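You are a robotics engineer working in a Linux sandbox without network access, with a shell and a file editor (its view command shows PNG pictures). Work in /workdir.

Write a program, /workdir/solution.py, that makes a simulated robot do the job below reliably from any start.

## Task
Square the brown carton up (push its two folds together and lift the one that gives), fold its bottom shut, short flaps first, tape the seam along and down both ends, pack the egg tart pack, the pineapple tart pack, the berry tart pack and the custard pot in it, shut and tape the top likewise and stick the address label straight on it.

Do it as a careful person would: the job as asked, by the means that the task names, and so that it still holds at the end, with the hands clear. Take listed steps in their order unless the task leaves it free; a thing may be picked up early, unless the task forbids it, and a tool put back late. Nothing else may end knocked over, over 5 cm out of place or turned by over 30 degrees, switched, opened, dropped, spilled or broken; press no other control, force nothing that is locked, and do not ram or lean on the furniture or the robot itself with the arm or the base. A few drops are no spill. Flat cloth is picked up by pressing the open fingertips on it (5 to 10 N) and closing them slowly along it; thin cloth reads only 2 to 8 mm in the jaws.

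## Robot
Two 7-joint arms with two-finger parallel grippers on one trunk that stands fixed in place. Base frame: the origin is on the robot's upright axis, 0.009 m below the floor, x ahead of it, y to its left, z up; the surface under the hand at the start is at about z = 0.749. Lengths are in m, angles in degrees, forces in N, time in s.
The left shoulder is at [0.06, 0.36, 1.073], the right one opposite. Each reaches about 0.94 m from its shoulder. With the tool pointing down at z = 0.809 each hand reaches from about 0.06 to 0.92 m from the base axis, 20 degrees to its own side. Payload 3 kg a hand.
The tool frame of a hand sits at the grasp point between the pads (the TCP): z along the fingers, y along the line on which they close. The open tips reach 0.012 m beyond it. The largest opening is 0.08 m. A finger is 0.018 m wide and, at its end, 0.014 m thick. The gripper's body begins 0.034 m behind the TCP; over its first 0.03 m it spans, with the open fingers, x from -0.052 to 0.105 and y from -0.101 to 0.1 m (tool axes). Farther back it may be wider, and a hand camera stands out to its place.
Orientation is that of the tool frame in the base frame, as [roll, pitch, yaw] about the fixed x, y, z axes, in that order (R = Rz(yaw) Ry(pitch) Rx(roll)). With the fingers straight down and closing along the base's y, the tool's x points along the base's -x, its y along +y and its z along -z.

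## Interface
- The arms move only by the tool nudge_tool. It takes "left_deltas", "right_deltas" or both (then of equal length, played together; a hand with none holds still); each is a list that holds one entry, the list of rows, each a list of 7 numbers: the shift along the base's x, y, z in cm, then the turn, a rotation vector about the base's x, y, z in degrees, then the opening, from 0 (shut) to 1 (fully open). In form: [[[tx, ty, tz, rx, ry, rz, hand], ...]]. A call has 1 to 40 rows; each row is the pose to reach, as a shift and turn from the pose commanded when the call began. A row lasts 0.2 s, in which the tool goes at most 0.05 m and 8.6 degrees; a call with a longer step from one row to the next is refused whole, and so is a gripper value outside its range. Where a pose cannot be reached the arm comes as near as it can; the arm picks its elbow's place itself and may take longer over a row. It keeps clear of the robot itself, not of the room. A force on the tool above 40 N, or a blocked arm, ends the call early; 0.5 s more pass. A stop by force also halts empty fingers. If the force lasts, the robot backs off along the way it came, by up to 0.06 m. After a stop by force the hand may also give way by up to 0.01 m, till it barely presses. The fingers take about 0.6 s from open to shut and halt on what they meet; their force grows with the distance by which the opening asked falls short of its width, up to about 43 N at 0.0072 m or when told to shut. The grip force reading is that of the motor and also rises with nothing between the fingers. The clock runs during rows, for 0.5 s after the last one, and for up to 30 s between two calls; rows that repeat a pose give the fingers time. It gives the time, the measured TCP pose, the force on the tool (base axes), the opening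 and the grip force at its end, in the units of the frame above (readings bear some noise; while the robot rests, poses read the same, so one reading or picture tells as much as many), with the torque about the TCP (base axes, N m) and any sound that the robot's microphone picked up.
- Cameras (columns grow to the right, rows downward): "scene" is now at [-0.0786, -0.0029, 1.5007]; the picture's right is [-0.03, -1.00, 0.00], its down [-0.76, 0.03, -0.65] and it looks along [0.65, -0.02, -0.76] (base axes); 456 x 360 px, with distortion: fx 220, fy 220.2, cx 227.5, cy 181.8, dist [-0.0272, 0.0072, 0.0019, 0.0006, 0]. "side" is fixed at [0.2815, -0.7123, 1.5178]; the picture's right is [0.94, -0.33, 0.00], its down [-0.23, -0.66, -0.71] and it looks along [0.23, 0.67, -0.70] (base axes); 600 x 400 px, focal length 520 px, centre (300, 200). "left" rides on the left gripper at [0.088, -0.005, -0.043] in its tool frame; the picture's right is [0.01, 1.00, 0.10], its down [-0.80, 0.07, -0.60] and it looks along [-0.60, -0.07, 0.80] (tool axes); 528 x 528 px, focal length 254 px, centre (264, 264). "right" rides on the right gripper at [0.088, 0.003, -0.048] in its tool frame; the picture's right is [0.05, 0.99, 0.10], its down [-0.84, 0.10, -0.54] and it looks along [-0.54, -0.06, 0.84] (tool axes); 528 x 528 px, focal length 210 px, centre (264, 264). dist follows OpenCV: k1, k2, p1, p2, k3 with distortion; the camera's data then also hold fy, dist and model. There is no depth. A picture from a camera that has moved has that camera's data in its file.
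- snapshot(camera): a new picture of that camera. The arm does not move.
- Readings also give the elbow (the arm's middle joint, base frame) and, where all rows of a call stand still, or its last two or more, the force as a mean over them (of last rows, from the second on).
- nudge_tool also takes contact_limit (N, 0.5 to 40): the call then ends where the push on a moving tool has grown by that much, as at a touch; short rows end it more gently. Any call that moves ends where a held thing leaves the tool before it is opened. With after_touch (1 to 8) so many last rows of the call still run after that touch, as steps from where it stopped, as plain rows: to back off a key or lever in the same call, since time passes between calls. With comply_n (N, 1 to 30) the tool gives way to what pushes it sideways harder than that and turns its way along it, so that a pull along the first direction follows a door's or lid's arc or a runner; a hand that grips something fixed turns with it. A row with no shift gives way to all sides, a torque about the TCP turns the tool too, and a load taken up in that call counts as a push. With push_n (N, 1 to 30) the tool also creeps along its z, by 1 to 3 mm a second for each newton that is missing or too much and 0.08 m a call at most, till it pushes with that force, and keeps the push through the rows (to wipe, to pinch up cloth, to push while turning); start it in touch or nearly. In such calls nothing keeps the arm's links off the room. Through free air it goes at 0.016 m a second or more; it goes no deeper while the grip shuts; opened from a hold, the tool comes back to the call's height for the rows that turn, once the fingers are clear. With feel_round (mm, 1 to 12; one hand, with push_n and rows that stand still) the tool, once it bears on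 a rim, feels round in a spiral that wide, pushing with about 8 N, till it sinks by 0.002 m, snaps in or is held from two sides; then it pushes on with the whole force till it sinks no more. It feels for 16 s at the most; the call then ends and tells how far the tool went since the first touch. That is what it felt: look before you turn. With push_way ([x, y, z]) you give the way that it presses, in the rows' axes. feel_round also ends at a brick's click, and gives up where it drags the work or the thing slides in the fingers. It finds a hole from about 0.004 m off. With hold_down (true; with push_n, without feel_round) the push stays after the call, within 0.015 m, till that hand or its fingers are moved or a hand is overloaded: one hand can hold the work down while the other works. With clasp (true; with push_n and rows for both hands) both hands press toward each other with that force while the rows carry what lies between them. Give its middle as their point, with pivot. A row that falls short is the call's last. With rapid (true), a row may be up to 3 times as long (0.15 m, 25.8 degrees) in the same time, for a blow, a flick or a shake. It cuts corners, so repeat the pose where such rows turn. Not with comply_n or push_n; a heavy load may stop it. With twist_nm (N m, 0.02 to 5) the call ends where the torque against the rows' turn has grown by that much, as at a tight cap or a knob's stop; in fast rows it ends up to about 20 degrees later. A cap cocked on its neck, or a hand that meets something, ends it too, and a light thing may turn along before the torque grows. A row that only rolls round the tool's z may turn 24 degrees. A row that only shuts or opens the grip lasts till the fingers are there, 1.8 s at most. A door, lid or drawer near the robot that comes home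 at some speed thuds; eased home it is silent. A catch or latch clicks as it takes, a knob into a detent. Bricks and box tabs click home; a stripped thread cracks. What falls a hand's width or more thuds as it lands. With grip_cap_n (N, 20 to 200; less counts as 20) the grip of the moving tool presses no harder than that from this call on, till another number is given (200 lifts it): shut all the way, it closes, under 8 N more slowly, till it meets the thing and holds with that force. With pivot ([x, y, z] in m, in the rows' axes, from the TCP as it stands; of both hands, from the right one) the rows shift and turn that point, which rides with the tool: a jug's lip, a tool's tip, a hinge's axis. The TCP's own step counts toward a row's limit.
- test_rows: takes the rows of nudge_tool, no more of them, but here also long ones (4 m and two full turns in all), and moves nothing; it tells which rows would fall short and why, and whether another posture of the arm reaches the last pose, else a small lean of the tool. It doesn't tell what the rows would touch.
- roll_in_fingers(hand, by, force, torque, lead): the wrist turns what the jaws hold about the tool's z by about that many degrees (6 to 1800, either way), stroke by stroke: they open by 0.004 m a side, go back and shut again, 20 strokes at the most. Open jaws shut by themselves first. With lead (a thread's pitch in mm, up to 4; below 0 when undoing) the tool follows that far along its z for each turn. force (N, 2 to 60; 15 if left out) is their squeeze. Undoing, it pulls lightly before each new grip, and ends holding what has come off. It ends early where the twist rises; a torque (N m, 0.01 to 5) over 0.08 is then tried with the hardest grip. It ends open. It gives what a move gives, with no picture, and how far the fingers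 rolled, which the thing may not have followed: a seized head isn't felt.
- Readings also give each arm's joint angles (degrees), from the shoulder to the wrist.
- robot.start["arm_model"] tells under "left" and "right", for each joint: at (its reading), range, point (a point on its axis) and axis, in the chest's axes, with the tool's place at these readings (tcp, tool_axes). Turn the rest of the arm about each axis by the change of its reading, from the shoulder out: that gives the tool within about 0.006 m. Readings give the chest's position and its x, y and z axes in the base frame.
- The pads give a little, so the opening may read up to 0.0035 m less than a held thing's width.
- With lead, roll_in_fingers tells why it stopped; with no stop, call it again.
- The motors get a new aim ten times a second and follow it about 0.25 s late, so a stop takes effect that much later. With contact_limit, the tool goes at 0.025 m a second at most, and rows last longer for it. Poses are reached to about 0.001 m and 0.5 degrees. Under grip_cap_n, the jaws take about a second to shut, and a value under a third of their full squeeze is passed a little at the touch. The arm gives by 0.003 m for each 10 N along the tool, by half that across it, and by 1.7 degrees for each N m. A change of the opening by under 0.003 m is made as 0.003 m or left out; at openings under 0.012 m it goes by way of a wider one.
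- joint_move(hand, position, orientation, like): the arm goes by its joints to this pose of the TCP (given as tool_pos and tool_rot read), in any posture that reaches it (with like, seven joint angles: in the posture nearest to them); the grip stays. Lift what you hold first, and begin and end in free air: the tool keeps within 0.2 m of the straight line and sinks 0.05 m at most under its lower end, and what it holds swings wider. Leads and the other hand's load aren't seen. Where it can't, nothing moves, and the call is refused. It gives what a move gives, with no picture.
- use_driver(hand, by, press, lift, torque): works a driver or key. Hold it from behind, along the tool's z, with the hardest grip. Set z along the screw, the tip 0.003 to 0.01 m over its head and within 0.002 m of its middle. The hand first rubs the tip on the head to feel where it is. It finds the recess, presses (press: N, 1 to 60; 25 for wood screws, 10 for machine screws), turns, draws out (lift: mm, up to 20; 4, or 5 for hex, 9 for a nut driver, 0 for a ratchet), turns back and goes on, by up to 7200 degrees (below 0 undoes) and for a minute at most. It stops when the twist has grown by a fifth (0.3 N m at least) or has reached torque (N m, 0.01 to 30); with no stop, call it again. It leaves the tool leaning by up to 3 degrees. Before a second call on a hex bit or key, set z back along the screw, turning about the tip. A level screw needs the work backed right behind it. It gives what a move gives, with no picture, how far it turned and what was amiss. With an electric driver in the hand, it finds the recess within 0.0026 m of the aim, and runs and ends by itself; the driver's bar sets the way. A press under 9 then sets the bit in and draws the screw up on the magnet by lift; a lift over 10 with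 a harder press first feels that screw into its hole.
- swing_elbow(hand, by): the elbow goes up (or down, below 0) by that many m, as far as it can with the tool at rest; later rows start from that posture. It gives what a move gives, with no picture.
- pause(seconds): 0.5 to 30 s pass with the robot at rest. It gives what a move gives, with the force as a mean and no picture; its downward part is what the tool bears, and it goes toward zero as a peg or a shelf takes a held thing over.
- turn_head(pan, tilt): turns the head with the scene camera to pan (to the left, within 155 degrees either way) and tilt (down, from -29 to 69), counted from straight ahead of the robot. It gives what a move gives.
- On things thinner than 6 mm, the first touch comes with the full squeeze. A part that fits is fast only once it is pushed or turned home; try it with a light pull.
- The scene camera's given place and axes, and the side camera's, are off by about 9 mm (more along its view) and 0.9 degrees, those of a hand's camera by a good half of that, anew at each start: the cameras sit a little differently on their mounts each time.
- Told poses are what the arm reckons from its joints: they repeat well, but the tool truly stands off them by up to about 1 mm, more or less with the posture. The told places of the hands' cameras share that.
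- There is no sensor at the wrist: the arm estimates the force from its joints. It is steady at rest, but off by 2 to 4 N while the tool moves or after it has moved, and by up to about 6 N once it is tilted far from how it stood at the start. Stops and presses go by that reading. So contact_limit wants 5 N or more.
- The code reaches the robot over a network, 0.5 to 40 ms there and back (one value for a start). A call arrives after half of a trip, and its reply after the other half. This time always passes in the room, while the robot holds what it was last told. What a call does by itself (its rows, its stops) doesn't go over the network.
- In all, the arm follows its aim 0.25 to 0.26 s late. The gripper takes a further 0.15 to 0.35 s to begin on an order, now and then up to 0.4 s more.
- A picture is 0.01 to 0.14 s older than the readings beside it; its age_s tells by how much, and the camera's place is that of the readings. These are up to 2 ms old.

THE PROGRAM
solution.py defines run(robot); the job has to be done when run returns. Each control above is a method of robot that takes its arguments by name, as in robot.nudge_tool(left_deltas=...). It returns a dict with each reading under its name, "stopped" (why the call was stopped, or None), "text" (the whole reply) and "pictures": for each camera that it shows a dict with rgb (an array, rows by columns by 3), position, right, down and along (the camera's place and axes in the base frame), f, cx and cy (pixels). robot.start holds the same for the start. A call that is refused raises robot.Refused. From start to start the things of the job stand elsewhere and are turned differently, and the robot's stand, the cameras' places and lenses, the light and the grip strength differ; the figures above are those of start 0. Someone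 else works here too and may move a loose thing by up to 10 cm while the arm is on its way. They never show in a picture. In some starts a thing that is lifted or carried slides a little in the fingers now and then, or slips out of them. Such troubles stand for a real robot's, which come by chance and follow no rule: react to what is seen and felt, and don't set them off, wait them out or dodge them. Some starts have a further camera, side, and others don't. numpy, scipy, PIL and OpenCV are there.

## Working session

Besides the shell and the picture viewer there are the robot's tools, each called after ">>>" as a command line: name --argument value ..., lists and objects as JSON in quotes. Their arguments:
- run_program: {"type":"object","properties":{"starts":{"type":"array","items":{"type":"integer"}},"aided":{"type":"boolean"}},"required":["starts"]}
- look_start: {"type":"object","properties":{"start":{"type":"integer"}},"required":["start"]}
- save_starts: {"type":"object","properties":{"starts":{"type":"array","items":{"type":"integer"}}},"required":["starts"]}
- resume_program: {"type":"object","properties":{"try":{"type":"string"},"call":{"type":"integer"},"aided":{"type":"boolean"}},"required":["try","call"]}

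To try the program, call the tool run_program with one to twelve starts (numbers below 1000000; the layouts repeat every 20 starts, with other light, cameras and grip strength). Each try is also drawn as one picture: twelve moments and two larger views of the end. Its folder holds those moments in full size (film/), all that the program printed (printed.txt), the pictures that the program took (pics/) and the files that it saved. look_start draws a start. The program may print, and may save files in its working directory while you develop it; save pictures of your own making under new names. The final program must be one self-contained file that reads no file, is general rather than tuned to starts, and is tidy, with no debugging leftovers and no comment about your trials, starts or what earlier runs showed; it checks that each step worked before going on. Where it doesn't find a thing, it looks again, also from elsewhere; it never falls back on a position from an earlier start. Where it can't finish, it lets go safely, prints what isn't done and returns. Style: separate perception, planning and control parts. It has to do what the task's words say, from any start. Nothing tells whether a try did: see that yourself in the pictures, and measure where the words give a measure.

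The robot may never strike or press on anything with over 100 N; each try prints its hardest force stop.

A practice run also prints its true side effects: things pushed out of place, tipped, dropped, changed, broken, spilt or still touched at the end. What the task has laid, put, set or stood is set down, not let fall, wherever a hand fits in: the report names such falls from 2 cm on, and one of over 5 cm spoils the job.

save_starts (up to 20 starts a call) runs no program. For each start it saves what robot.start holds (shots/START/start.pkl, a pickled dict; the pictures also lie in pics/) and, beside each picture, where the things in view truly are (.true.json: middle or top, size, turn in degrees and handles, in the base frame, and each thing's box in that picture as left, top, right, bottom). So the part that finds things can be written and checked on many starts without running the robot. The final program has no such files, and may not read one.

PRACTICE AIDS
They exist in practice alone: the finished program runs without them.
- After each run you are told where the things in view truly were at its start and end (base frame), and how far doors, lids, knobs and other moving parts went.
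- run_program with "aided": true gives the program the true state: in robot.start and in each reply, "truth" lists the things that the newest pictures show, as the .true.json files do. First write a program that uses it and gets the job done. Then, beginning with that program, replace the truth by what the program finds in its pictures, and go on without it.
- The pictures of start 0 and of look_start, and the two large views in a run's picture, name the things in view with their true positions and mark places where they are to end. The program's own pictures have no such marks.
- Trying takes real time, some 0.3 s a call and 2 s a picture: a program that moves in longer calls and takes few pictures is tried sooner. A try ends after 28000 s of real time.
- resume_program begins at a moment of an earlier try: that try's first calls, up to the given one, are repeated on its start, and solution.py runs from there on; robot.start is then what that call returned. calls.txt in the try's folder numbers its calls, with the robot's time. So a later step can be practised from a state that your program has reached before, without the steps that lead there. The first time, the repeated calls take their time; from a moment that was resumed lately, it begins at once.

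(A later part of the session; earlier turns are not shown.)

```bash
cd /workdir && cat src/g_job.py
```

```text
# ======================================================================================
# The job
# ======================================================================================

ATTEMPTS = 4
SQUEEZE = 0.0038    # the goods are soft: the fingers shut on them only by this much


def expect(condition, complaint):
    if not condition:
        raise Trouble(complaint)


class Worker:
    """What all steps share: making room, going to a thing, taking it and setting it down."""

    def __init__(self, robot):
        self.world = World()
        self.arms = Arms(robot, self.world)
        self.eyes = Eyes(self.arms, self.world)
        self.work_space = Claim()
        self.other_cartons = []    # how else the carton may turn out to lie if the move under way fails
        self.in_doubt = []         # the loose things that have been handled and not been seen at rest since

    def make_room(self, claim, but_for=None):
        """Set the loose things that lie in a claim aside."""
        for thing in [thing for thing, _ in self.world.held.values()] + self.world.loose():
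            if thing not in (but_for, self.world.label) and (self.hand_with(thing) or claim.covers(thing)):
                self.take(thing, neighbours_stay=but_for in self.world.goods)
                self.set_down(thing, free_places(self.world, thing, claim, self.work_space))

    def approach(self, thing, stroke, openings):
        """Go to the start of a stroke on a thing, and see from there that it has not been moved meanwhile."""
        hands = sorted({hand for stage in whole(stroke) for hand in stage})
        self.arms.grip(openings)
        self.arms.reach(whole(stroke))
        if not self.eyes.still_there(thing, hands + ["scene"] * (thing is self.world.carton)):
            planned = thing.but()
            self.eyes.locate(thing)
            expect(thing.offset_from(planned) < 0.006, "the %s is no longer where it was" % thing.name)
            self.arms.grip(openings)
            self.arms.reach(whole(stroke))

    def begin(self, stroke, left, right, cartons=()):
        """Make room for a stroke on the carton and go to its start, with the hands opened so far."""
        self.make_room(Claim(swept(stroke, hands_with(max(left, right)), cartons), cartons[-1:]))
        self.approach(self.world.carton, stroke, {"left": left, "right": right})

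    def hand_with(self, thing):
        return next((hand for hand, held in self.world.held.items() if held[0] is thing), None)

    def take(self, thing, neighbours_stay=False):
        arms, world = self.arms, self.world
        if self.hand_with(thing):
            return
        choice = choose_grip(world, thing, arms.joints(), world.obstacles(thing))
        crowded = not choice and not neighbours_stay
        if crowded:
            choice = choose_grip(world, thing, arms.joints(), world.fixed + world.carton.blocks())
        expect(choice, "no hand can get at the " + thing.name)
        hand, grip, opening = choice
        stroke = setting_down(hand, thing.frame @ grip)
        if crowded:
            self.make_room(Claim(swept(stroke, hands_with(opening))), thing)
        self.approach(thing, stroke, {hand: opening})
        self.in_doubt = [thing]
        arms.move(stroke["near"], 0.12)
        expect(self.eyes.still_there(thing, [hand]), "the %s has been moved" % thing.name)
        expect(not arms.touch(*stroke["down"], limit=10), "the hand met something on its way to the " + thing.name)
        expect(self.eyes.still_there(thing, [hand]), "the %s is not between the fingers" % thing.name)
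        if thing is self.world.gun:
            arms.grip({hand: 0}, grip_cap_n=200)
        else:
            arms.grip({hand: thing["width"] - SQUEEZE}, grip_cap_n=20)
        if not arms.holds(hand) or arms.width(hand) > thing["width"] + 0.004:
            arms.grip({hand: opening})
            raise Trouble("the fingers missed the " + thing.name)
        self.world.held[hand] = thing, grip
        arms.move(stroke["leave"], 0.1)
        expect(arms.holds(hand), "the %s has slipped out" % thing.name)

    def release(self, hand, opening):
        self.arms.grip({hand: opening})
        return self.world.held.pop(hand)[0]

    def set_down(self, thing, frames):
        """Set a held thing down in the first of these frames that the hand can get to."""
        arms, world, hand = self.arms, self.world, self.hand_with(thing)
        for frame in frames:
            stroke = setting_down(hand, up(-0.002) @ frame @ world.held[hand][1])
            if (room_in(swept(stroke, hands_with(opening_for(thing))), world.obstacles()[1:]) > 0.002
                    and arms.plan(whole(stroke), alone=True)[1] < 0.9):
                arms.reach(whole(stroke))
                arms.move(stroke["near"], 0.1)
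                arms.touch(*stroke["down"])
                self.release(hand, opening_for(thing)).frame = frame
                arms.move(stroke["leave"])
                if not recognise(world, thing, self.eyes.views([hand])):
                    self.eyes.locate(thing)
                self.in_doubt = []
                return
        raise Trouble("there is no place for the " + thing.name)

    def recover(self):
        """After a trouble: hands off the work, and see where things are now."""
        arms, world = self.arms, self.world
        arms.wait(1)
        for hand, (thing, _) in list(world.held.items()):
            if thing is not world.label and not arms.holds(hand):
                world.lose(hand)
        for hand in HANDS:
            if path_clearance([arms.pose(hand)], arms.balls()[hand], world.obstacles()) < 0.03:
                arms.withdraw(hand)
        if world.feeder:
            world.carton = self.eyes.locate(world.carton, *self.other_cartons)
            self.other_cartons = []
            for thing in self.in_doubt:
                if thing in world.loose():
                    self.eyes.locate(thing)

    def let_go(self):
        """Set down what the hands hold, and take them out of the way."""
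        for thing, _ in list(self.world.held.values()):
            if thing is not self.world.label:
                self.set_down(thing, free_places(self.world, thing, Claim(), Claim()))
        self.arms.park()


class Job(Worker):
    """The steps of the job. Each can be taken up again after a trouble."""

    def __init__(self, robot):
        super().__init__(robot)
        self.work_place = self.lying_place = self.gun_at_home = self.gun_place = self.label_hold = None

    def steps(self):
        shut = [("fold the short flaps at the %s", self.fold_shorts), ("fold the long flaps at the %s", self.fold_longs),
                ("tape the %s", self.tape), ("lay the gun down after taping the %s", self.lay_gun_down)]
        return [("find the things", self.survey), ("square the carton up", self.square),
                ("bring the carton between the arms", lambda: self.centre(self.lying_place)), ("turn the carton bottom up", self.turn_bottom_up),
                *((name % "bottom", step) for name, step in shut),
                ("lay the carton on its side", self.lay_on_side), ("stand the carton up", self.stand_up),
                ("spread the top flaps", self.splay),
                *(("pack item %d of 4" % (number + 1), self.pack_next) for number in range(4)),
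                *((name % "top", step) for name, step in shut),
                ("turn the carton for the label", self.turn_for_label), ("stick the label on", self.label),
                ("put the gun back", self.return_gun)]

    def survey(self):
        self.eyes.survey()
        self.gun_at_home = self.world.gun.but()
        self.work_place, self.lying_place, self.work_space = choose_work_places(self.world)

    def squeeze(self):
        """The force with which the hands press the carton between them."""
        return (self.arms.force("right") - self.arms.force("left")) @ unit(
            (self.arms.pose("right") - self.arms.pose("left"))[:3, 3]) / 2

    def see_carton(self, expected, *measures):
        """Find the carton, which ought to be like this now, and measure it."""
        self.world.carton = expected
        self.eyes.locate(expected, freedoms=PLACE + measures)
        self.other_cartons = []
        return np.array([expected[measure] for measure in measures])

    def square(self):
        arms, blank = self.arms, self.world.carton
        stroke = squaring(blank)
        _, lifter = stroke["near"][0]
        tube = Carton().but(flat(*at(blank.frame, 0.052, 0, 0), wrap(yaw_of(blank.frame) + 90, 180) - 90))
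        self.begin(stroke, 0.05, 0.05, [tube])
        arms.move(stroke["near"][:-1])
        arms.move(stroke["near"][-1:], 0.04, settle=2)
        slack, unloaded = self.squeeze(), arms.force(lifter)[2]
        arms.move(stroke["lift"], 0.025, settle=2)
        if self.squeeze() - slack > 18:
            arms.move((stroke["near"] + stroke["lift"])[::-1], 0.05)
            raise Trouble("the fold does not give")
        arms.move(stroke["raise"], 0.05, settle=2)
        for press in (0.006, 0.007, 0.008):
            if arms.force(lifter)[2] - unloaded < 15:
                stroke = squaring(blank, press)
                arms.move(stroke["raise"][-1:], settle=2)
        arms.move(stroke["make way"][:1], 0.05)
        arms.move(stroke["make way"][1:], 0.2)
        arms.move(stroke["bend"], 0.05)
        arms.wait(5)
        arms.move(stroke["leave"], 0.06)
        skew, = self.see_carton(tube, "skew")

    def carry(self, frame, tip):
        """Clasp the carton between both hands and bring it into a frame, rolled to `tip`."""
        arms, carton = self.arms, self.world.carton
        goal, opening = carton.but(frame, tip=tip), 0.06 if tip == carton["tip"] else 0.04
        stroke = clasping(carton, goal)
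        self.begin(stroke, opening, opening, carry_path(carton, goal, 0))
        arms.move(stroke["near"], 0.08, settle=2)
        slack, wanted = self.squeeze(), 16 if self.world.packed else 11
        for squeeze in np.arange(0.002, 0.013, 0.0015):
            stroke = clasping(carton, goal, squeeze)
            arms.move(stroke["squeeze"], 0.03, settle=2)
            if self.squeeze() - slack > wanted:
                break
        else:
            raise Trouble("the hands do not feel the carton")
        self.other_cartons = [carton, goal]
        arms.move(stroke["carry"], 0.1, turning=25)
        arms.touch(*stroke["lower"], limit=10)
        self.world.carton = goal
        arms.move(stroke["leave"], 0.08)
        self.see_carton(goal)

    def centre(self, frame):
        distance, angle = apart(self.world.carton.frame, frame)
        if distance > 0.02 or angle > 5:
            self.carry(frame, self.world.carton["tip"])

    def turn_bottom_up(self):
        if self.world.carton["tip"] != -180:
            self.centre(self.lying_place)
            self.carry(self.work_place, -180)

    def lay_on_side(self):
        if self.world.carton["tip"] != -270:
            self.centre(self.work_place)
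            self.carry(self.lying_place, -270)

    def stand_up(self):
        if self.world.carton["tip"] == -360:
            return
        self.centre(self.lying_place)
        arms, carton = self.arms, self.world.carton
        goal = carton.but(self.work_place, tip=-360)
        stroke = tipping(carton, goal)
        self.begin(stroke, WIDEST, 0.03, carry_path(carton, goal, 0))
        arms.move(stroke["near"], 0.06)
        arms.grip({"right": 0}, grip_cap_n=20)
        self.other_cartons = [carton, goal]
        arms.move(stroke["tip"], 0.1, turning=25)
        arms.grip({"right": 0.02})
        arms.move(stroke["leave"])
        self.see_carton(goal)

    def splay(self):
        self.centre(self.work_place)
        arms, splayed = self.arms, self.world.carton.bent("top", y=-50)
        stroke = splaying(splayed)
        self.begin(stroke, 0.06, 0.06)
        arms.move(stroke["near"] + stroke["bend"], 0.06)
        arms.wait(6)
        arms.move(stroke["leave"], 0.08)
        self.see_carton(splayed, "top+y", "top-y")

    def pack_next(self):
        """The first two goods go to the ends of the carton, the others one on the other between them."""
        self.centre(self.work_place)
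        arms, world, count = self.arms, self.world, len(self.world.packed)
        order = list(world.goods)
        if Carton.BOARD + order[2]["height"] + order[3]["height"] > 0.1:
            order.insert(1, order.pop())
        thing, end = order[count], (-1, 1, 0, 0)[count]
        floor = Carton.BOARD + (order[2]["height"] if count == 3 else 0)
        self.take(thing)
        if not fit_for_packing(world.held[self.hand_with(thing)][1]):
            self.set_down(thing, free_places(world, thing, self.work_space, Claim(thing.balls())))
            self.take(thing)
        hand = self.hand_with(thing)
        side = min((1, -1), key=lambda option: arms.plan(whole(packing(world.carton, hand, *world.held[hand], end, floor, option)))[1])
        self.approach(world.carton, packing(world.carton, hand, *world.held[hand], end, floor, side), {})
        expect(arms.holds(hand), "the %s has slipped out" % thing.name)
        self.eyes.measure_hold(hand)
        expect(fit_for_packing(world.held[hand][1]), "the %s sits askew in the fingers" % thing.name)
        stroke = packing(world.carton, hand, *world.held[hand], end, floor, side)
        arms.move(stroke["near"], 0.1)
        arms.touch(*stroke["down"])
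        world.packed.append(self.release(hand, thing["width"] + 0.01))
        arms.move(stroke["clear"], 0.08)
        if end:
            arms.grip({hand: 0})
            arms.move(stroke["behind"], 0.08)
            arms.move(stroke["push"], 0.03, turning=15)
            for opening in (0.025, 0.048, 0.068, 0.05):
                arms.grip({hand: opening})
        arms.move(stroke["leave"])
        thing.frame = world.carton.frame @ flat(end * (0.056 + thing["width"] / 2), 0, floor + abs(end) * Carton.BOARD, 90)
        recognise(world, thing, self.eyes.views([hand]))
        self.see_carton(world.carton)

    def fold_shorts(self):
        """Bend the short flaps in as far as the carton's content allows, so that they spring back less."""
        self.centre(self.work_place)
        arms, world, carton = self.arms, self.world, self.world.carton
        angles = {-1: 150, 1: 150}
        for end, thing in zip(angles, world.packed):
            angles[end] = np.interp(thing["height"], (0.035, 0.056, 0.065), (124, 112, 105))
        stroke = min((folding_shorts(carton, angles, sides) for sides in itertools.product((-1, 1), repeat=2)),
                     key=lambda option: arms.plan(whole(option))[1])
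        self.begin(stroke, WIDEST, WIDEST)
        arms.move(stroke["near"], 0.1)
        arms.move(stroke["bend"], 0.045)
        arms.wait(7)
        arms.move(stroke["leave"], 0.07)
        self.see_carton(carton.bent(carton.upper_end(), x=0.58 * min(angles.values())))

    def fold_longs(self):
        self.centre(self.work_place)
        arms, carton, catch = self.arms, self.world.carton, bool(self.world.packed)
        end = carton.upper_end()
        stroke = folding_longs(carton, min(carton[end + "+y"], carton[end + "-y"]) - 12, catch)
        self.begin(stroke, 0, WIDEST * catch)
        if catch:
            arms.move(stroke["near"] + stroke["first"], 0.06)
            arms.grip({"right": 0})
        arms.move(stroke["half"], 0.06)
        arms.move(stroke["bend"], 0.04)
        arms.wait(6)
        arms.move(stroke["leave"], 0.08)
        self.see_carton(carton.bent(end, x=85, y=52), end + "+y", end + "-y")

    def roll_tape(self, stages, speed):
        """How often tape was heard to come off the roll along the stages."""
        self.arms.sounds.clear()
        self.arms.move(stages, speed)
        return self.arms.sounds.count("rip")

    def tape(self):
        self.centre(self.work_place)
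        arms, world, carton = self.arms, self.world, self.world.carton
        stroke, end = taping(carton), carton.upper_end()
        if not self.hand_with(world.gun):
            self.make_room(Claim(swept(stroke, hands_with(0.068, Gun().but(inv(GUN_GRIP)).balls()))), world.gun)
            self.gun_place = world.gun.frame
            self.take(world.gun)
        self.approach(carton, stroke, {"left": 0.068})
        arms.move(stroke["hold"], 0.05)
        arms.move(stroke["near"], 0.1)
        self.roll_tape(stroke["first end"], 0.03)
        self.roll_tape(stroke["tack"], 0.03)
        world.carton = carton.bent(end, x=90, y=90)
        arms.move(stroke["make way"], 0.2)
        self.roll_tape(stroke["seam"], 0.05)
        arms.opening["left"] = 0.02
        arms.move(stroke["come back"], 0.2)
        arms.move(stroke["hold again"], 0.04)
        self.roll_tape(stroke["last end"], 0.03)
        for stage in stroke["cut"]:
            self.roll_tape([stage], 0.05)
            if "snap" in arms.sounds:
                break
        arms.move(stroke["leave"], 0.1)
        self.see_carton(world.carton)

    def lay_gun_down(self):
        gun = self.world.gun
        if self.hand_with(gun):
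            own_place = [] if self.work_space.covers(gun.but(self.gun_place)) else [self.gun_place]
            self.set_down(gun, own_place + free_places(self.world, gun, Claim(), self.work_space) + [self.gun_place])

    def turn_for_label(self):
        goal = choose_label_place(self.world, self.gun_at_home)
        if goal.offset_from(self.world.carton) > 0.01:
            self.carry(goal.frame, goal["tip"])

    def peel_label(self):
        arms, world = self.arms, self.world
        choice = choose_label_hold(world, world.carton)
        expect(choice, "the hand cannot get at the label")
        self.label_hold, stroke = choice[0], peeling(world.label, *choice)
        later = sticking(label_spot(world.carton, self.label_hold[0]), self.label_hold, 10)
        self.make_room(Claim(np.vstack([swept(part, hands_with(0.04)) for part in (stroke, later)])))
        self.approach(world.label, stroke, {"right": 0.04})
        arms.move(stroke["near"], 0.1)
        arms.move(stroke["pinch"], 0.04)
        arms.grip({"right": 0})
        world.held["right"] = world.label, inv(world.label.frame) @ arms.pose("right")
        arms.move(stroke["peel"], 0.03)

    def label(self):
        arms, world = self.arms, self.world
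        if not self.hand_with(world.label):
            self.eyes.locate(world.label)
            self.peel_label()
        spot = label_spot(world.carton, self.label_hold[0])
        stroke = sticking(spot, self.label_hold, 10)
        self.approach(world.carton, stroke, {"left": 0.03})
        arms.move(stroke["lay"], 0.04)
        arms.move(stroke["near"], 0.1)
        arms.move(stroke["pin"], 0.03)
        self.release("right", 0.012).frame = spot
        arms.move(stroke["let go"], 0.02)
        arms.move(stroke["leave"], 0.1)
        arms.move(stroke["rub"], 0.06)
        self.eyes.locate(world.label)

    def return_gun(self):
        gun = self.world.gun
        if self.hand_with(gun) or gun.offset_from(self.gun_at_home) > 0.02:
            self.take(gun)
            self.set_down(gun, [self.gun_at_home.frame])

    def attempt(self, step):
        for number in range(ATTEMPTS):
            try:
                if number:
                    self.recover()
                return step()
            except Trouble as trouble:
                print("Trouble: %s." % trouble)
        raise Trouble("%d attempts have failed" % ATTEMPTS)


def run(robot):
    job = Job(robot)
    to_do = job.steps()
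    try:
        while to_do:
            job.attempt(to_do[0][1])
            del to_do[0]
    except Trouble as trouble:
        print("Giving up: %s. Not done: %s." % (trouble, "; ".join(name for name, _ in to_do)))
    try:
        job.let_go()
    except Trouble as trouble:
        print("The hands could not be cleared: %s." % trouble)
```

```bash
cd /workdir && cat src/e_ways.py src/f_control.py
```

```text
# ======================================================================================
# Planning: where to work, how to take hold, and where to set things aside
# ======================================================================================

WORK_PLACE = flat(0.548, -0.078, 0, -64)    # the middle of the region in which both arms reach all round a carton
WRIST_BALLS = np.array([(0, 0, -back, 0.05) for back in (0.142, 0.192, 0.242)])


def swept(stroke, tool_balls, cartons=()):
    """The space near the table that the hands pass through and that these cartons take, as balls."""
    space = np.vstack([carry_balls(frame, np.vstack([tool_balls[hand], WRIST_BALLS]))
                       for hand, poses in subdivide(whole(stroke), 0.015, 8).items() for frame in poses]
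                      + [carton.balls() for carton in cartons])
    return space[space[:, 2] - space[:, 3] < 1.03]


def room_in(space, blocks):
    return clearance(space[:, :3], space[:, 3], blocks) if len(space) else math.inf


class Claim:
    """The space that coming work takes: balls that it sweeps, and the carton wherever it comes to stand."""

    def __init__(self, balls=NO_BALLS, cartons=()):
        self.balls, self.blocks = balls, [block for carton in cartons for block in carton.blocks()]

    def bars_hand(self, thing, offsets):
        """Whether the carton would keep a hand from taking the thing, were that shifted by these offsets."""
        if not self.blocks:
            return np.zeros(len(offsets), bool)
        hands = [carry_balls(thing.frame @ grip, hand_balls(opening_for(thing), WRIST_BALLS)) for grip in grips(thing)[:6]]
        return np.all([clearance(offsets[:, None] + hand[:, :3], hand[:, 3], self.blocks) < 0.008 for hand in hands], axis=0)

    def covers(self, thing):
        return room_in(self.balls, thing.blocks()) < 0.003 or self.bars_hand(thing, ORIGIN[None])[0]

    def room_below(self, level, centres, radii):
        """How far groups of balls lie, seen from above, from what is swept under a level."""
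        free = np.ones(TABLE_GRID.shape[:2], bool)
        free[-1, -1] = False
        for x, y, _, radius in self.balls[self.balls[:, 2] - self.balls[:, 3] < level]:
            free &= np.hypot(TABLE_GRID[..., 0] - x, TABLE_GRID[..., 1] - y) > radius
        cells = np.moveaxis(centres - TABLE_GRID[0, 0], -1, 0)[:2] / CELL
        return (ndimage.map_coordinates(ndimage.distance_transform_edt(free) * CELL, cells, order=1) - radii).min(-1)


def free_places(world, thing, needed, wanted):
    """Frames for a thing on the bare table, outside the claim that is needed; best outside the wanted one, and near."""
    spots = TABLE_GRID[::2, ::2].reshape(-1, 3) + world.height * Z
    spots, rated = spots[(spots[:, 0] > 0.3) & (spots[:, 0] < 0.9)], []
    yaws = range(-45, 61, 15) if thing is world.gun else yaw_of(thing.frame) + wrap(np.arange(0, thing.period, 30), thing.period)
    for yaw in yaws:
        turned = thing.but(turn(Z, yaw))
        centres, radii = turned.balls()[:, :3], turned.balls()[:, 3]
        level = world.height + (centres[:, 2] + radii).max() + 0.012
        cells = spots[world.table.distance(spots[:, None] + centres[centres[:, 2] - radii < 0.01] - 0.3 * Z).max(1) < -0.02]
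        balls = cells[:, None] + centres, radii
        leeway, elbow_room = needed.room_below(level, *balls), clearance(*balls, world.obstacles(thing)[1:])
        unwanted = (wanted.room_below(level, *balls) < 0.015) | wanted.bars_hand(turned, cells)
        costs = (norm(cells - thing.frame[:3, 3], axis=1) + abs(wrap(yaw - yaw_of(thing.frame))) / 900 + unwanted
                 + 0.7 * shortfall(elbow_room, 0.05) + 2 * shortfall(leeway, 0.025) + 0.3 * (cells[:, 0] > 0.82)
                 + sum(shortfall(norm((cells - shoulder)[:, :2], axis=1) - 0.3, 0.15) for shoulder in SHOULDER.values()))
        free = (leeway > 0.01) & (elbow_room > 0.012) & ~needed.bars_hand(turned, cells)
        rated += [(cost, *cell, yaw) for cost, cell in zip(costs[free], cells[free])]
    return [flat(*place) for _, *place in sorted(rated)]


def hands_with(opening, load=NO_BALLS):
    return {"left": hand_balls(opening), "right": hand_balls(opening, load)}


def difficulty(stroke, tool_balls, obstacles, cartons=()):
    """How hard a stroke is to reach, and to keep clear of the obstacles on the table (under 1 is feasible)."""
    tightness = shortfall(room_in(swept(stroke, tool_balls, cartons), obstacles[1:]), 0.02)
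    return tightness if tightness >= 1 else max(tightness, plan_stroke(whole(stroke), AT_REST, tool_balls, obstacles)[1])


def shutting_work(frame):
    """The strokes that need most reach and room while the carton stands in a frame: (stroke, tool balls, cartons)."""
    with_gun = hands_with(0.03, Gun().but(inv(GUN_GRIP)).balls())
    taped = Carton().but(frame, tip=-180).bent("bottom", x=90, y=90)
    upright = taped.but(tip=-360).bent("top", y=-60)
    rolls = {"from": clasping(taped.but(tip=-90), taped)["leave"], "to": clasping(taped, taped.but(tip=-270))["near"]}
    return [(rolls, hands_with(0.04), []), (taping(taped), with_gun, [taped]), (taping(upright), with_gun, []),
            (splaying(upright), hands_with(0.06), [upright]), (folding_longs(upright, -62, True), hands_with(0.02), [])]


def turning_work(lying_frame, frame):
    """The same for turning it over, when it lies on its side in another frame."""
    tube = Carton().but(lying_frame)
    taped = tube.but(frame, tip=-180).bent("bottom", x=90, y=90)
    lying = taped.but(lying_frame, tip=-270)
    return [(stroke_of(start, goal), hands_with(0.04), carry_path(start, goal, 0)[::3]) for stroke_of, start, goal in (
        (clasping, tube, tube.but(frame, tip=-180)), (clasping, taped, lying), (tipping, lying, taped.but(tip=-360)))]


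def easiest_place(world, work_in, near, yaws=(0,)):
    """A frame close to a given one in which some work is easy enough, or else the best there is."""
    best = math.inf, near
    for x, y, yaw in sorted(itertools.product((0, 0.015, -0.015, -0.03), (0, -0.02, 0.02, -0.04, -0.06), yaws),
                            key=lambda option: norm(np.array(option) * (1, 1, 0.002))):
        frame = near @ flat(x, y, 0, yaw)
        cost = shortfall(-world.table.distance(at(frame, 0, 0, -0.3)) - 0.08, 0.06)
        for stroke, balls, cartons in work_in(frame):
            if cost < best[0]:
                cost = max(cost, difficulty(stroke, balls, world.fixed + world.label.blocks(), cartons))
        if cost < best[0] - 0.03:
            best = cost, frame
        if cost < 0.55:
            break
    return best[1]


def choose_work_places(world):
    """Where the carton is to stand and where to lie, and the claim of the work there."""
    standing = easiest_place(world, shutting_work, up(world.height) @ WORK_PLACE)
    lying = easiest_place(world, lambda frame: turning_work(frame, standing), standing @ shift(0, 0.03, 0), (0, -10, -20))
    work = shutting_work(standing) + turning_work(lying, standing)
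    return standing, lying, Claim(np.vstack([swept(*part) for part in work]), [cartons[0] for *_, cartons in work if cartons])


def choose_grip(world, thing, joints, obstacles):
    """The free hand, grip and opening with which a thing is best taken from between obstacles, or None."""
    options, candidates = [], grips(thing)
    for (rank, grip), opening in itertools.product(enumerate(candidates), opening_for(thing) - np.array([0, 0.006])):
        way_up = [up(height) @ thing.frame @ grip for height in (0, 0.015, 0.04, 0.09)]
        room = path_clearance(way_up, hand_balls(opening, WRIST_BALLS), obstacles[1:])
        if room > 0.001:
            options.append((shortfall(room, 0.007) + 1.2 * rank / len(candidates) + 30 * (opening_for(thing) - opening), grip, opening))
    best = 9, None
    for cost, grip, opening in sorted(options, key=lambda option: option[0]):
        for hand in ["right"] if thing is world.gun else HANDS:
            if cost < best[0] and hand not in world.held:
                stages = whole(setting_down(hand, thing.frame @ grip))
                reach = plan_stroke(stages, joints, hands_with(opening), world.obstacles(), alone=True)[1]
                if reach < 0.9 and cost + reach < best[0]:
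                    best = cost + reach, (hand, grip, opening)
    return best[1]


def label_spot(carton, heading):
    """On the near long flap, the label's long side along the seam."""
    return carton.deck() @ shift(0, -0.037, 0) @ turn(Z, 0 if heading > 0 else 180)


def choose_label_hold(world, carton):
    """The hold on the label, and the hand's slope at the feeder, with the carton standing so; or None."""
    obstacles = [block for block in world.fixed if block is not world.feeder]
    for limit, square, slope, side, camera_side in itertools.product((0.5, 0.9), (90, 75, 60), (28, 42), (1, -1), (-1, 1)):
        hold = side * square, side * camera_side
        peel = peeling(world.label, hold, slope)
        if (room_in(swept(peel, {"right": PALM_BALLS}), [world.feeder]) > 0.004
                and difficulty(peel, hands_with(0.04), obstacles + carton.blocks()) < limit
                and difficulty(sticking(label_spot(carton, hold[0]), hold, 10), hands_with(0.03), obstacles) < limit):
            return hold, slope
    return None


def choose_label_place(world, gun_at_home):
    """The shut carton, turned so that the label can be laid on it, and clear of the place where the gun belongs."""
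    gun_space = np.vstack([gun_at_home.balls(), swept(setting_down("right", gun_at_home.frame @ GUN_GRIP), hands_with(0.05))])
    options = []
    for x, y, yaw in itertools.product((0.56, 0.52, 0.6, 0.48), (-0.05, -0.01, 0.03, 0.07), (-22, -10, -34)):
        goal = world.carton.but(flat(x, y, world.height, yaw))
        if room_in(gun_space, goal.blocks()) > 0.012:
            options.append((norm([x - 0.56, y + 0.04, (yaw + 22) / 400]), goal))
    for _, goal in sorted(options, key=lambda option: option[0]):
        if (difficulty(clasping(world.carton, goal), hands_with(0.06), world.fixed, carry_path(world.carton, goal, 0)) < 0.7
                and choose_label_hold(world, goal)):
            return goal
    raise Trouble("there is no place to label the carton in")


# ======================================================================================
# Control
# ======================================================================================

ROW_TIME, MOST_ROWS = 0.2, 40


class Arms:
    """Both arms: poses in, robot calls out."""

    def __init__(self, robot, world):
        self.robot, self.world, self.reading = robot, world, robot.start
        self.aim = {hand: self.pose(hand) for hand in HANDS}
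        self.opening = {hand: min(self.width(hand), WIDEST) for hand in HANDS}
        self.sounds = []

    def pose(self, hand):
        rotation = Rotation.from_euler("xyz", self.reading[hand + "_tool_rot"], degrees=True)
        return pose(self.reading[hand + "_tool_pos"], rotation.as_matrix())

    def force(self, hand):
        return np.array(self.reading[hand + "_wrist_force"])

    def width(self, hand):
        return self.reading[hand + "_gripper_width"]

    def holds(self, hand):
        """Whether something thicker than a sheet is pressed between the fingers."""
        return self.width(hand) > 0.012 and self.reading[hand + "_grip_force"] > 2

    def joints(self):
        return {hand: np.array(self.reading[hand + "_joint angles"]) for hand in HANDS}

    def balls(self, but_for=None):
        return {hand: hand_balls(self.width(hand), self.world.load(hand, but_for)) for hand in HANDS}

    def _call(self, control, **arguments):
        self.reading = getattr(self.robot, control)(**arguments)
        self.sounds += [sound for sound in self.reading.get("heard", "").split(", ") if sound]
        for hand, (thing, grip) in list(self.world.held.items()):
            thing.frame = self.pose(hand) @ inv(grip)
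            if hand + " hand): the held thing left" in (self.reading["stopped"] or ""):
                self.world.lose(hand)

    def _play(self, rows, **options):
        """Send rows of poses ({hand: poses}). False if the robot stopped on the way."""
        for first in range(0, max(map(len, rows.values())), MOST_ROWS):
            part = {hand: poses[first:first + MOST_ROWS] for hand, poses in rows.items()}
            deltas = {hand + "_deltas": [[[*map(float, (row[:3, 3] - self.aim[hand][:3, 3]) * 100),
                                           *map(float, rotation_between(self.aim[hand], row)),
                                           float(np.clip(self.opening[hand] / WIDEST, 0, 1))] for row in poses]]
                      for hand, poses in part.items()}
            self._call("nudge_tool", **deltas, **options)
            if self.reading["stopped"] or any("out of reach" in key for key in self.reading):
                self.aim.update({hand: self.pose(hand) for hand in part})
                return False
            self.aim.update({hand: poses[-1] for hand, poses in part.items()})
        return True

    def try_move(self, stages, speed=0.15, turning=35, settle=0, **options):
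        """Go through stages in straight lines. False if stopped on the way."""
        now = {hand: self.aim[hand] for stage in stages for hand in stage}
        rows = subdivide([now] + stages, speed * ROW_TIME, turning * ROW_TIME)
        return self._play({hand: poses[1:] + poses[-1:] * settle for hand, poses in rows.items()}, **options)

    def move(self, stages, speed=0.15, **options):
        if not self.try_move(stages, speed, **options):
            raise Trouble("a move was cut short (%s)" % (self.reading["stopped"] or "out of reach"))

    def touch(self, stage, limit=6):
        """Go slowly toward a stage. True if something was met before it."""
        return not self.try_move([stage], 0.025, contact_limit=limit)

    def withdraw(self, hand, length=0.06):
        return self.try_move([{hand: up(0.01) @ self.aim[hand] @ up(-length)}], 0.06)

    def grip(self, openings, **options):
        if not options and all(self.opening[hand] == opening for hand, opening in openings.items()):
            return
        self.opening.update(openings)
        self._play({hand: [self.aim[hand]] * 2 for hand in openings}, **options)

    def wait(self, seconds):
        self._call("pause", seconds=seconds)

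    def plan(self, stages, alone=False):
        return plan_stroke(stages, self.joints(), self.balls(but_for=self.world.label), self.world.obstacles(), alone)

    def _routes(self, goals, caution):
        """Routes for a list of (hand, posture), one arm after the other, or None."""
        joints, balls, routes = self.joints(), self.balls(), []
        least_gap = min(0.1 * caution, arms_gap(joints, balls), arms_gap({**joints, **dict(goals)}, balls)) - 0.005
        for hand, goal in goals:
            start, joints[hand] = joints[hand], goal
            other_arm = body_balls(OTHER[hand], joints[OTHER[hand]], balls[OTHER[hand]])
            route = (arms_gap(joints, balls) > least_gap
                     and plan_route(hand, start, goal, balls[hand], other_arm, self.world.obstacles(), caution))
            if not route:
                return None
            routes.append((hand, route))
        return routes

    def travel(self, goals):
        """Bring arms to postures ({hand: joints}) through free air; the one that is in the other's way goes first."""
        orders = sorted(itertools.permutations(goals.items()),
                        key=lambda order: -arms_gap({**self.joints(), **dict(order[:1])}, self.balls()))
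        orders += [((OTHER[order[0][0]], PARKED), *order) for order in orders]
        routes = next(filter(None, (self._routes(order, caution) for caution in (1, 0.5) for order in orders)), None)
        if routes is None:
            raise Trouble("no free way for the arm")
        for hand, route in routes:
            for via in route:
                for leg in short_legs(hand, self.joints()[hand], via):
                    if abs(leg - self.joints()[hand]).max() > 2:
                        self._joint_move(hand, leg)

    def _joint_move(self, hand, joints):
        target = tool_pose(hand, joints)
        angles = Rotation.from_matrix(target[:3, :3]).as_euler("xyz", degrees=True)
        try:
            self._call("joint_move", hand=hand, position=target[:3, 3].tolist(), orientation=angles.tolist(),
                       like=joints.tolist())
        except self.robot.Refused:
            if abs(joints - self.joints()[hand]).max() < 20:
                return self.move([{hand: target}])
            self._joint_move(hand, (joints + self.joints()[hand]) / 2)
            return self._joint_move(hand, joints)
        self.aim[hand] = self.pose(hand) if self.reading["stopped"] else target
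        if self.reading["stopped"]:
            raise Trouble("the arm was stopped (%s)" % self.reading["stopped"])

    def reach(self, stages):
        """Go to each hand's first pose in the stages, in a posture from which the rest can be followed.

        A hand that has no part in them is parked.
        """
        goals, cost = self.plan(stages)
        if cost > 1:
            raise Trouble("the work is out of the arms' reach")
        self.travel({**AT_REST, **goals})

    def park(self, *hands):
        self.travel({hand: PARKED for hand in hands or HANDS})


class Eyes:
    """Takes the cameras where they see the things, and keeps the world up to date."""

    def __init__(self, arms, world):
        self.arms, self.world, self.corrections = arms, world, {}

    def views(self, cameras):
        arms, views = self.arms, []
        arms.wait(0.5)
        bodies = {hand: np.column_stack(body_balls(hand, arms.joints()[hand], hand_balls(arms.width(hand)))) for hand in HANDS}
        for camera in cameras:
            blocks = hand_blocks(arms.pose(camera), arms.width(camera)) if camera in HANDS else []
            balls = np.vstack([body[:9] if hand == camera else body for hand, body in bodies.items()])
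            views.append(View(camera, arms.robot.snapshot(camera=camera)["pictures"][camera], blocks, balls))
            if self.corrections:
                views[-1].correct(*self.corrections[camera])
        return views

    def survey(self):
        """See the whole table, learn how the cameras sit, and find all things."""
        self.arms.park()
        self.arms.robot.turn_head(pan=-3, tilt=50)
        for twist in (0, 25, -25):
            views = self.views(["scene"])
            for hand in HANDS:
                for frame in survey_poses(hand, twist):
                    self.arms.reach([{hand: frame}])
                    views += self.views([hand])
            mounts, spots = calibrate(views)
            for camera, mount in mounts.items():
                self.corrections[camera] = mount, white_balance([view for view in views if view.camera == camera])
            for view in views:
                view.correct(*self.corrections[view.camera])
            missing = take_stock(self.world, views, spots)
            if not missing:
                return
        raise Trouble("not to be seen: " + ", ".join(missing))

    def look_at(self, place, twist=0, height=0.27):
        """Pictures of a place from the head and from the empty hands."""
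        stage = {}
        for hand in HANDS:
            if hand not in self.world.held:
                for bearing in (117 + twist, 150, 180, 210):
                    frame = viewpoint(place, -END[hand] * bearing, height)
                    if (path_clearance([frame], hand_balls(WIDEST), self.world.obstacles()) > 0.04
                            and self.arms.plan([{**stage, hand: frame}], alone=not stage)[1] < 0.6):
                        stage[hand] = frame
                        break
        if stage:
            self.arms.reach([stage])
            self.arms.grip(dict.fromkeys(stage, WIDEST))
        return self.views([*stage, "scene"])

    def locate(self, *forms, freedoms=PLACE):
        """Measure where a thing is, and give the one of its possible forms that it has.

        If it has gone from its place, seek it on the whole table, also from other sides and further off.
        """
        thing = forms[0]
        for twist, height in ((0, 0.27), (35, 0.33), (-25, 0.36)):
            top = max(block.corners()[:, 2].max() for block in thing.blocks())
            views = self.look_at(np.append(thing.frame[:2, 3], (self.world.height + top) / 2), twist, height)
            searches = [(freedoms, False, SURE_FIT), (freedoms, True, GOOD_FIT)][len(forms) > 1:]
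            if twist and thing in self.world.loose():
                searches.append((freedoms + TILT, True, GOOD_FIT))
            for *search, wanted in searches:
                scores = [recognise(self.world, form, views, *search) for form in forms]
                if max(scores) >= wanted:
                    return forms[np.argmax(scores)]
        raise Trouble("the %s is not to be seen" % thing.name)

    def still_there(self, thing, cameras):
        """Whether the cameras, as they stand, see a thing in its known place."""
        views, shifts = self.views(cameras), (0, -25, 25, -50, 50) if isinstance(thing, Pack) else (0,)
        fits = [fit(thing.varied("x", steps), views, PLACE, self.world.hiding(thing), (0.012, 0.008, 0.004)) for steps in shifts]
        twin, score = max(fits, key=lambda found: found[1])
        return score > 0.9 * GOOD_FIT and twin.offset_from(thing) < 0.01

    def measure_hold(self, hand):
        """See whether a held pack or pot has slid in the fingers, and if so, note how it is held now."""
        thing, _ = self.world.held[hand]
        squeezed = thing.but(width=self.arms.width(hand) + 0.001) if isinstance(thing, Pack) else thing
        twin, score = fit(squeezed, self.views([hand]), ("x", "y") + TILT)
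        if score > GOOD_FIT and twin.offset_from(thing) > 0.006:
            self.world.held[hand] = thing, inv(twin.frame) @ self.arms.pose(hand)
```

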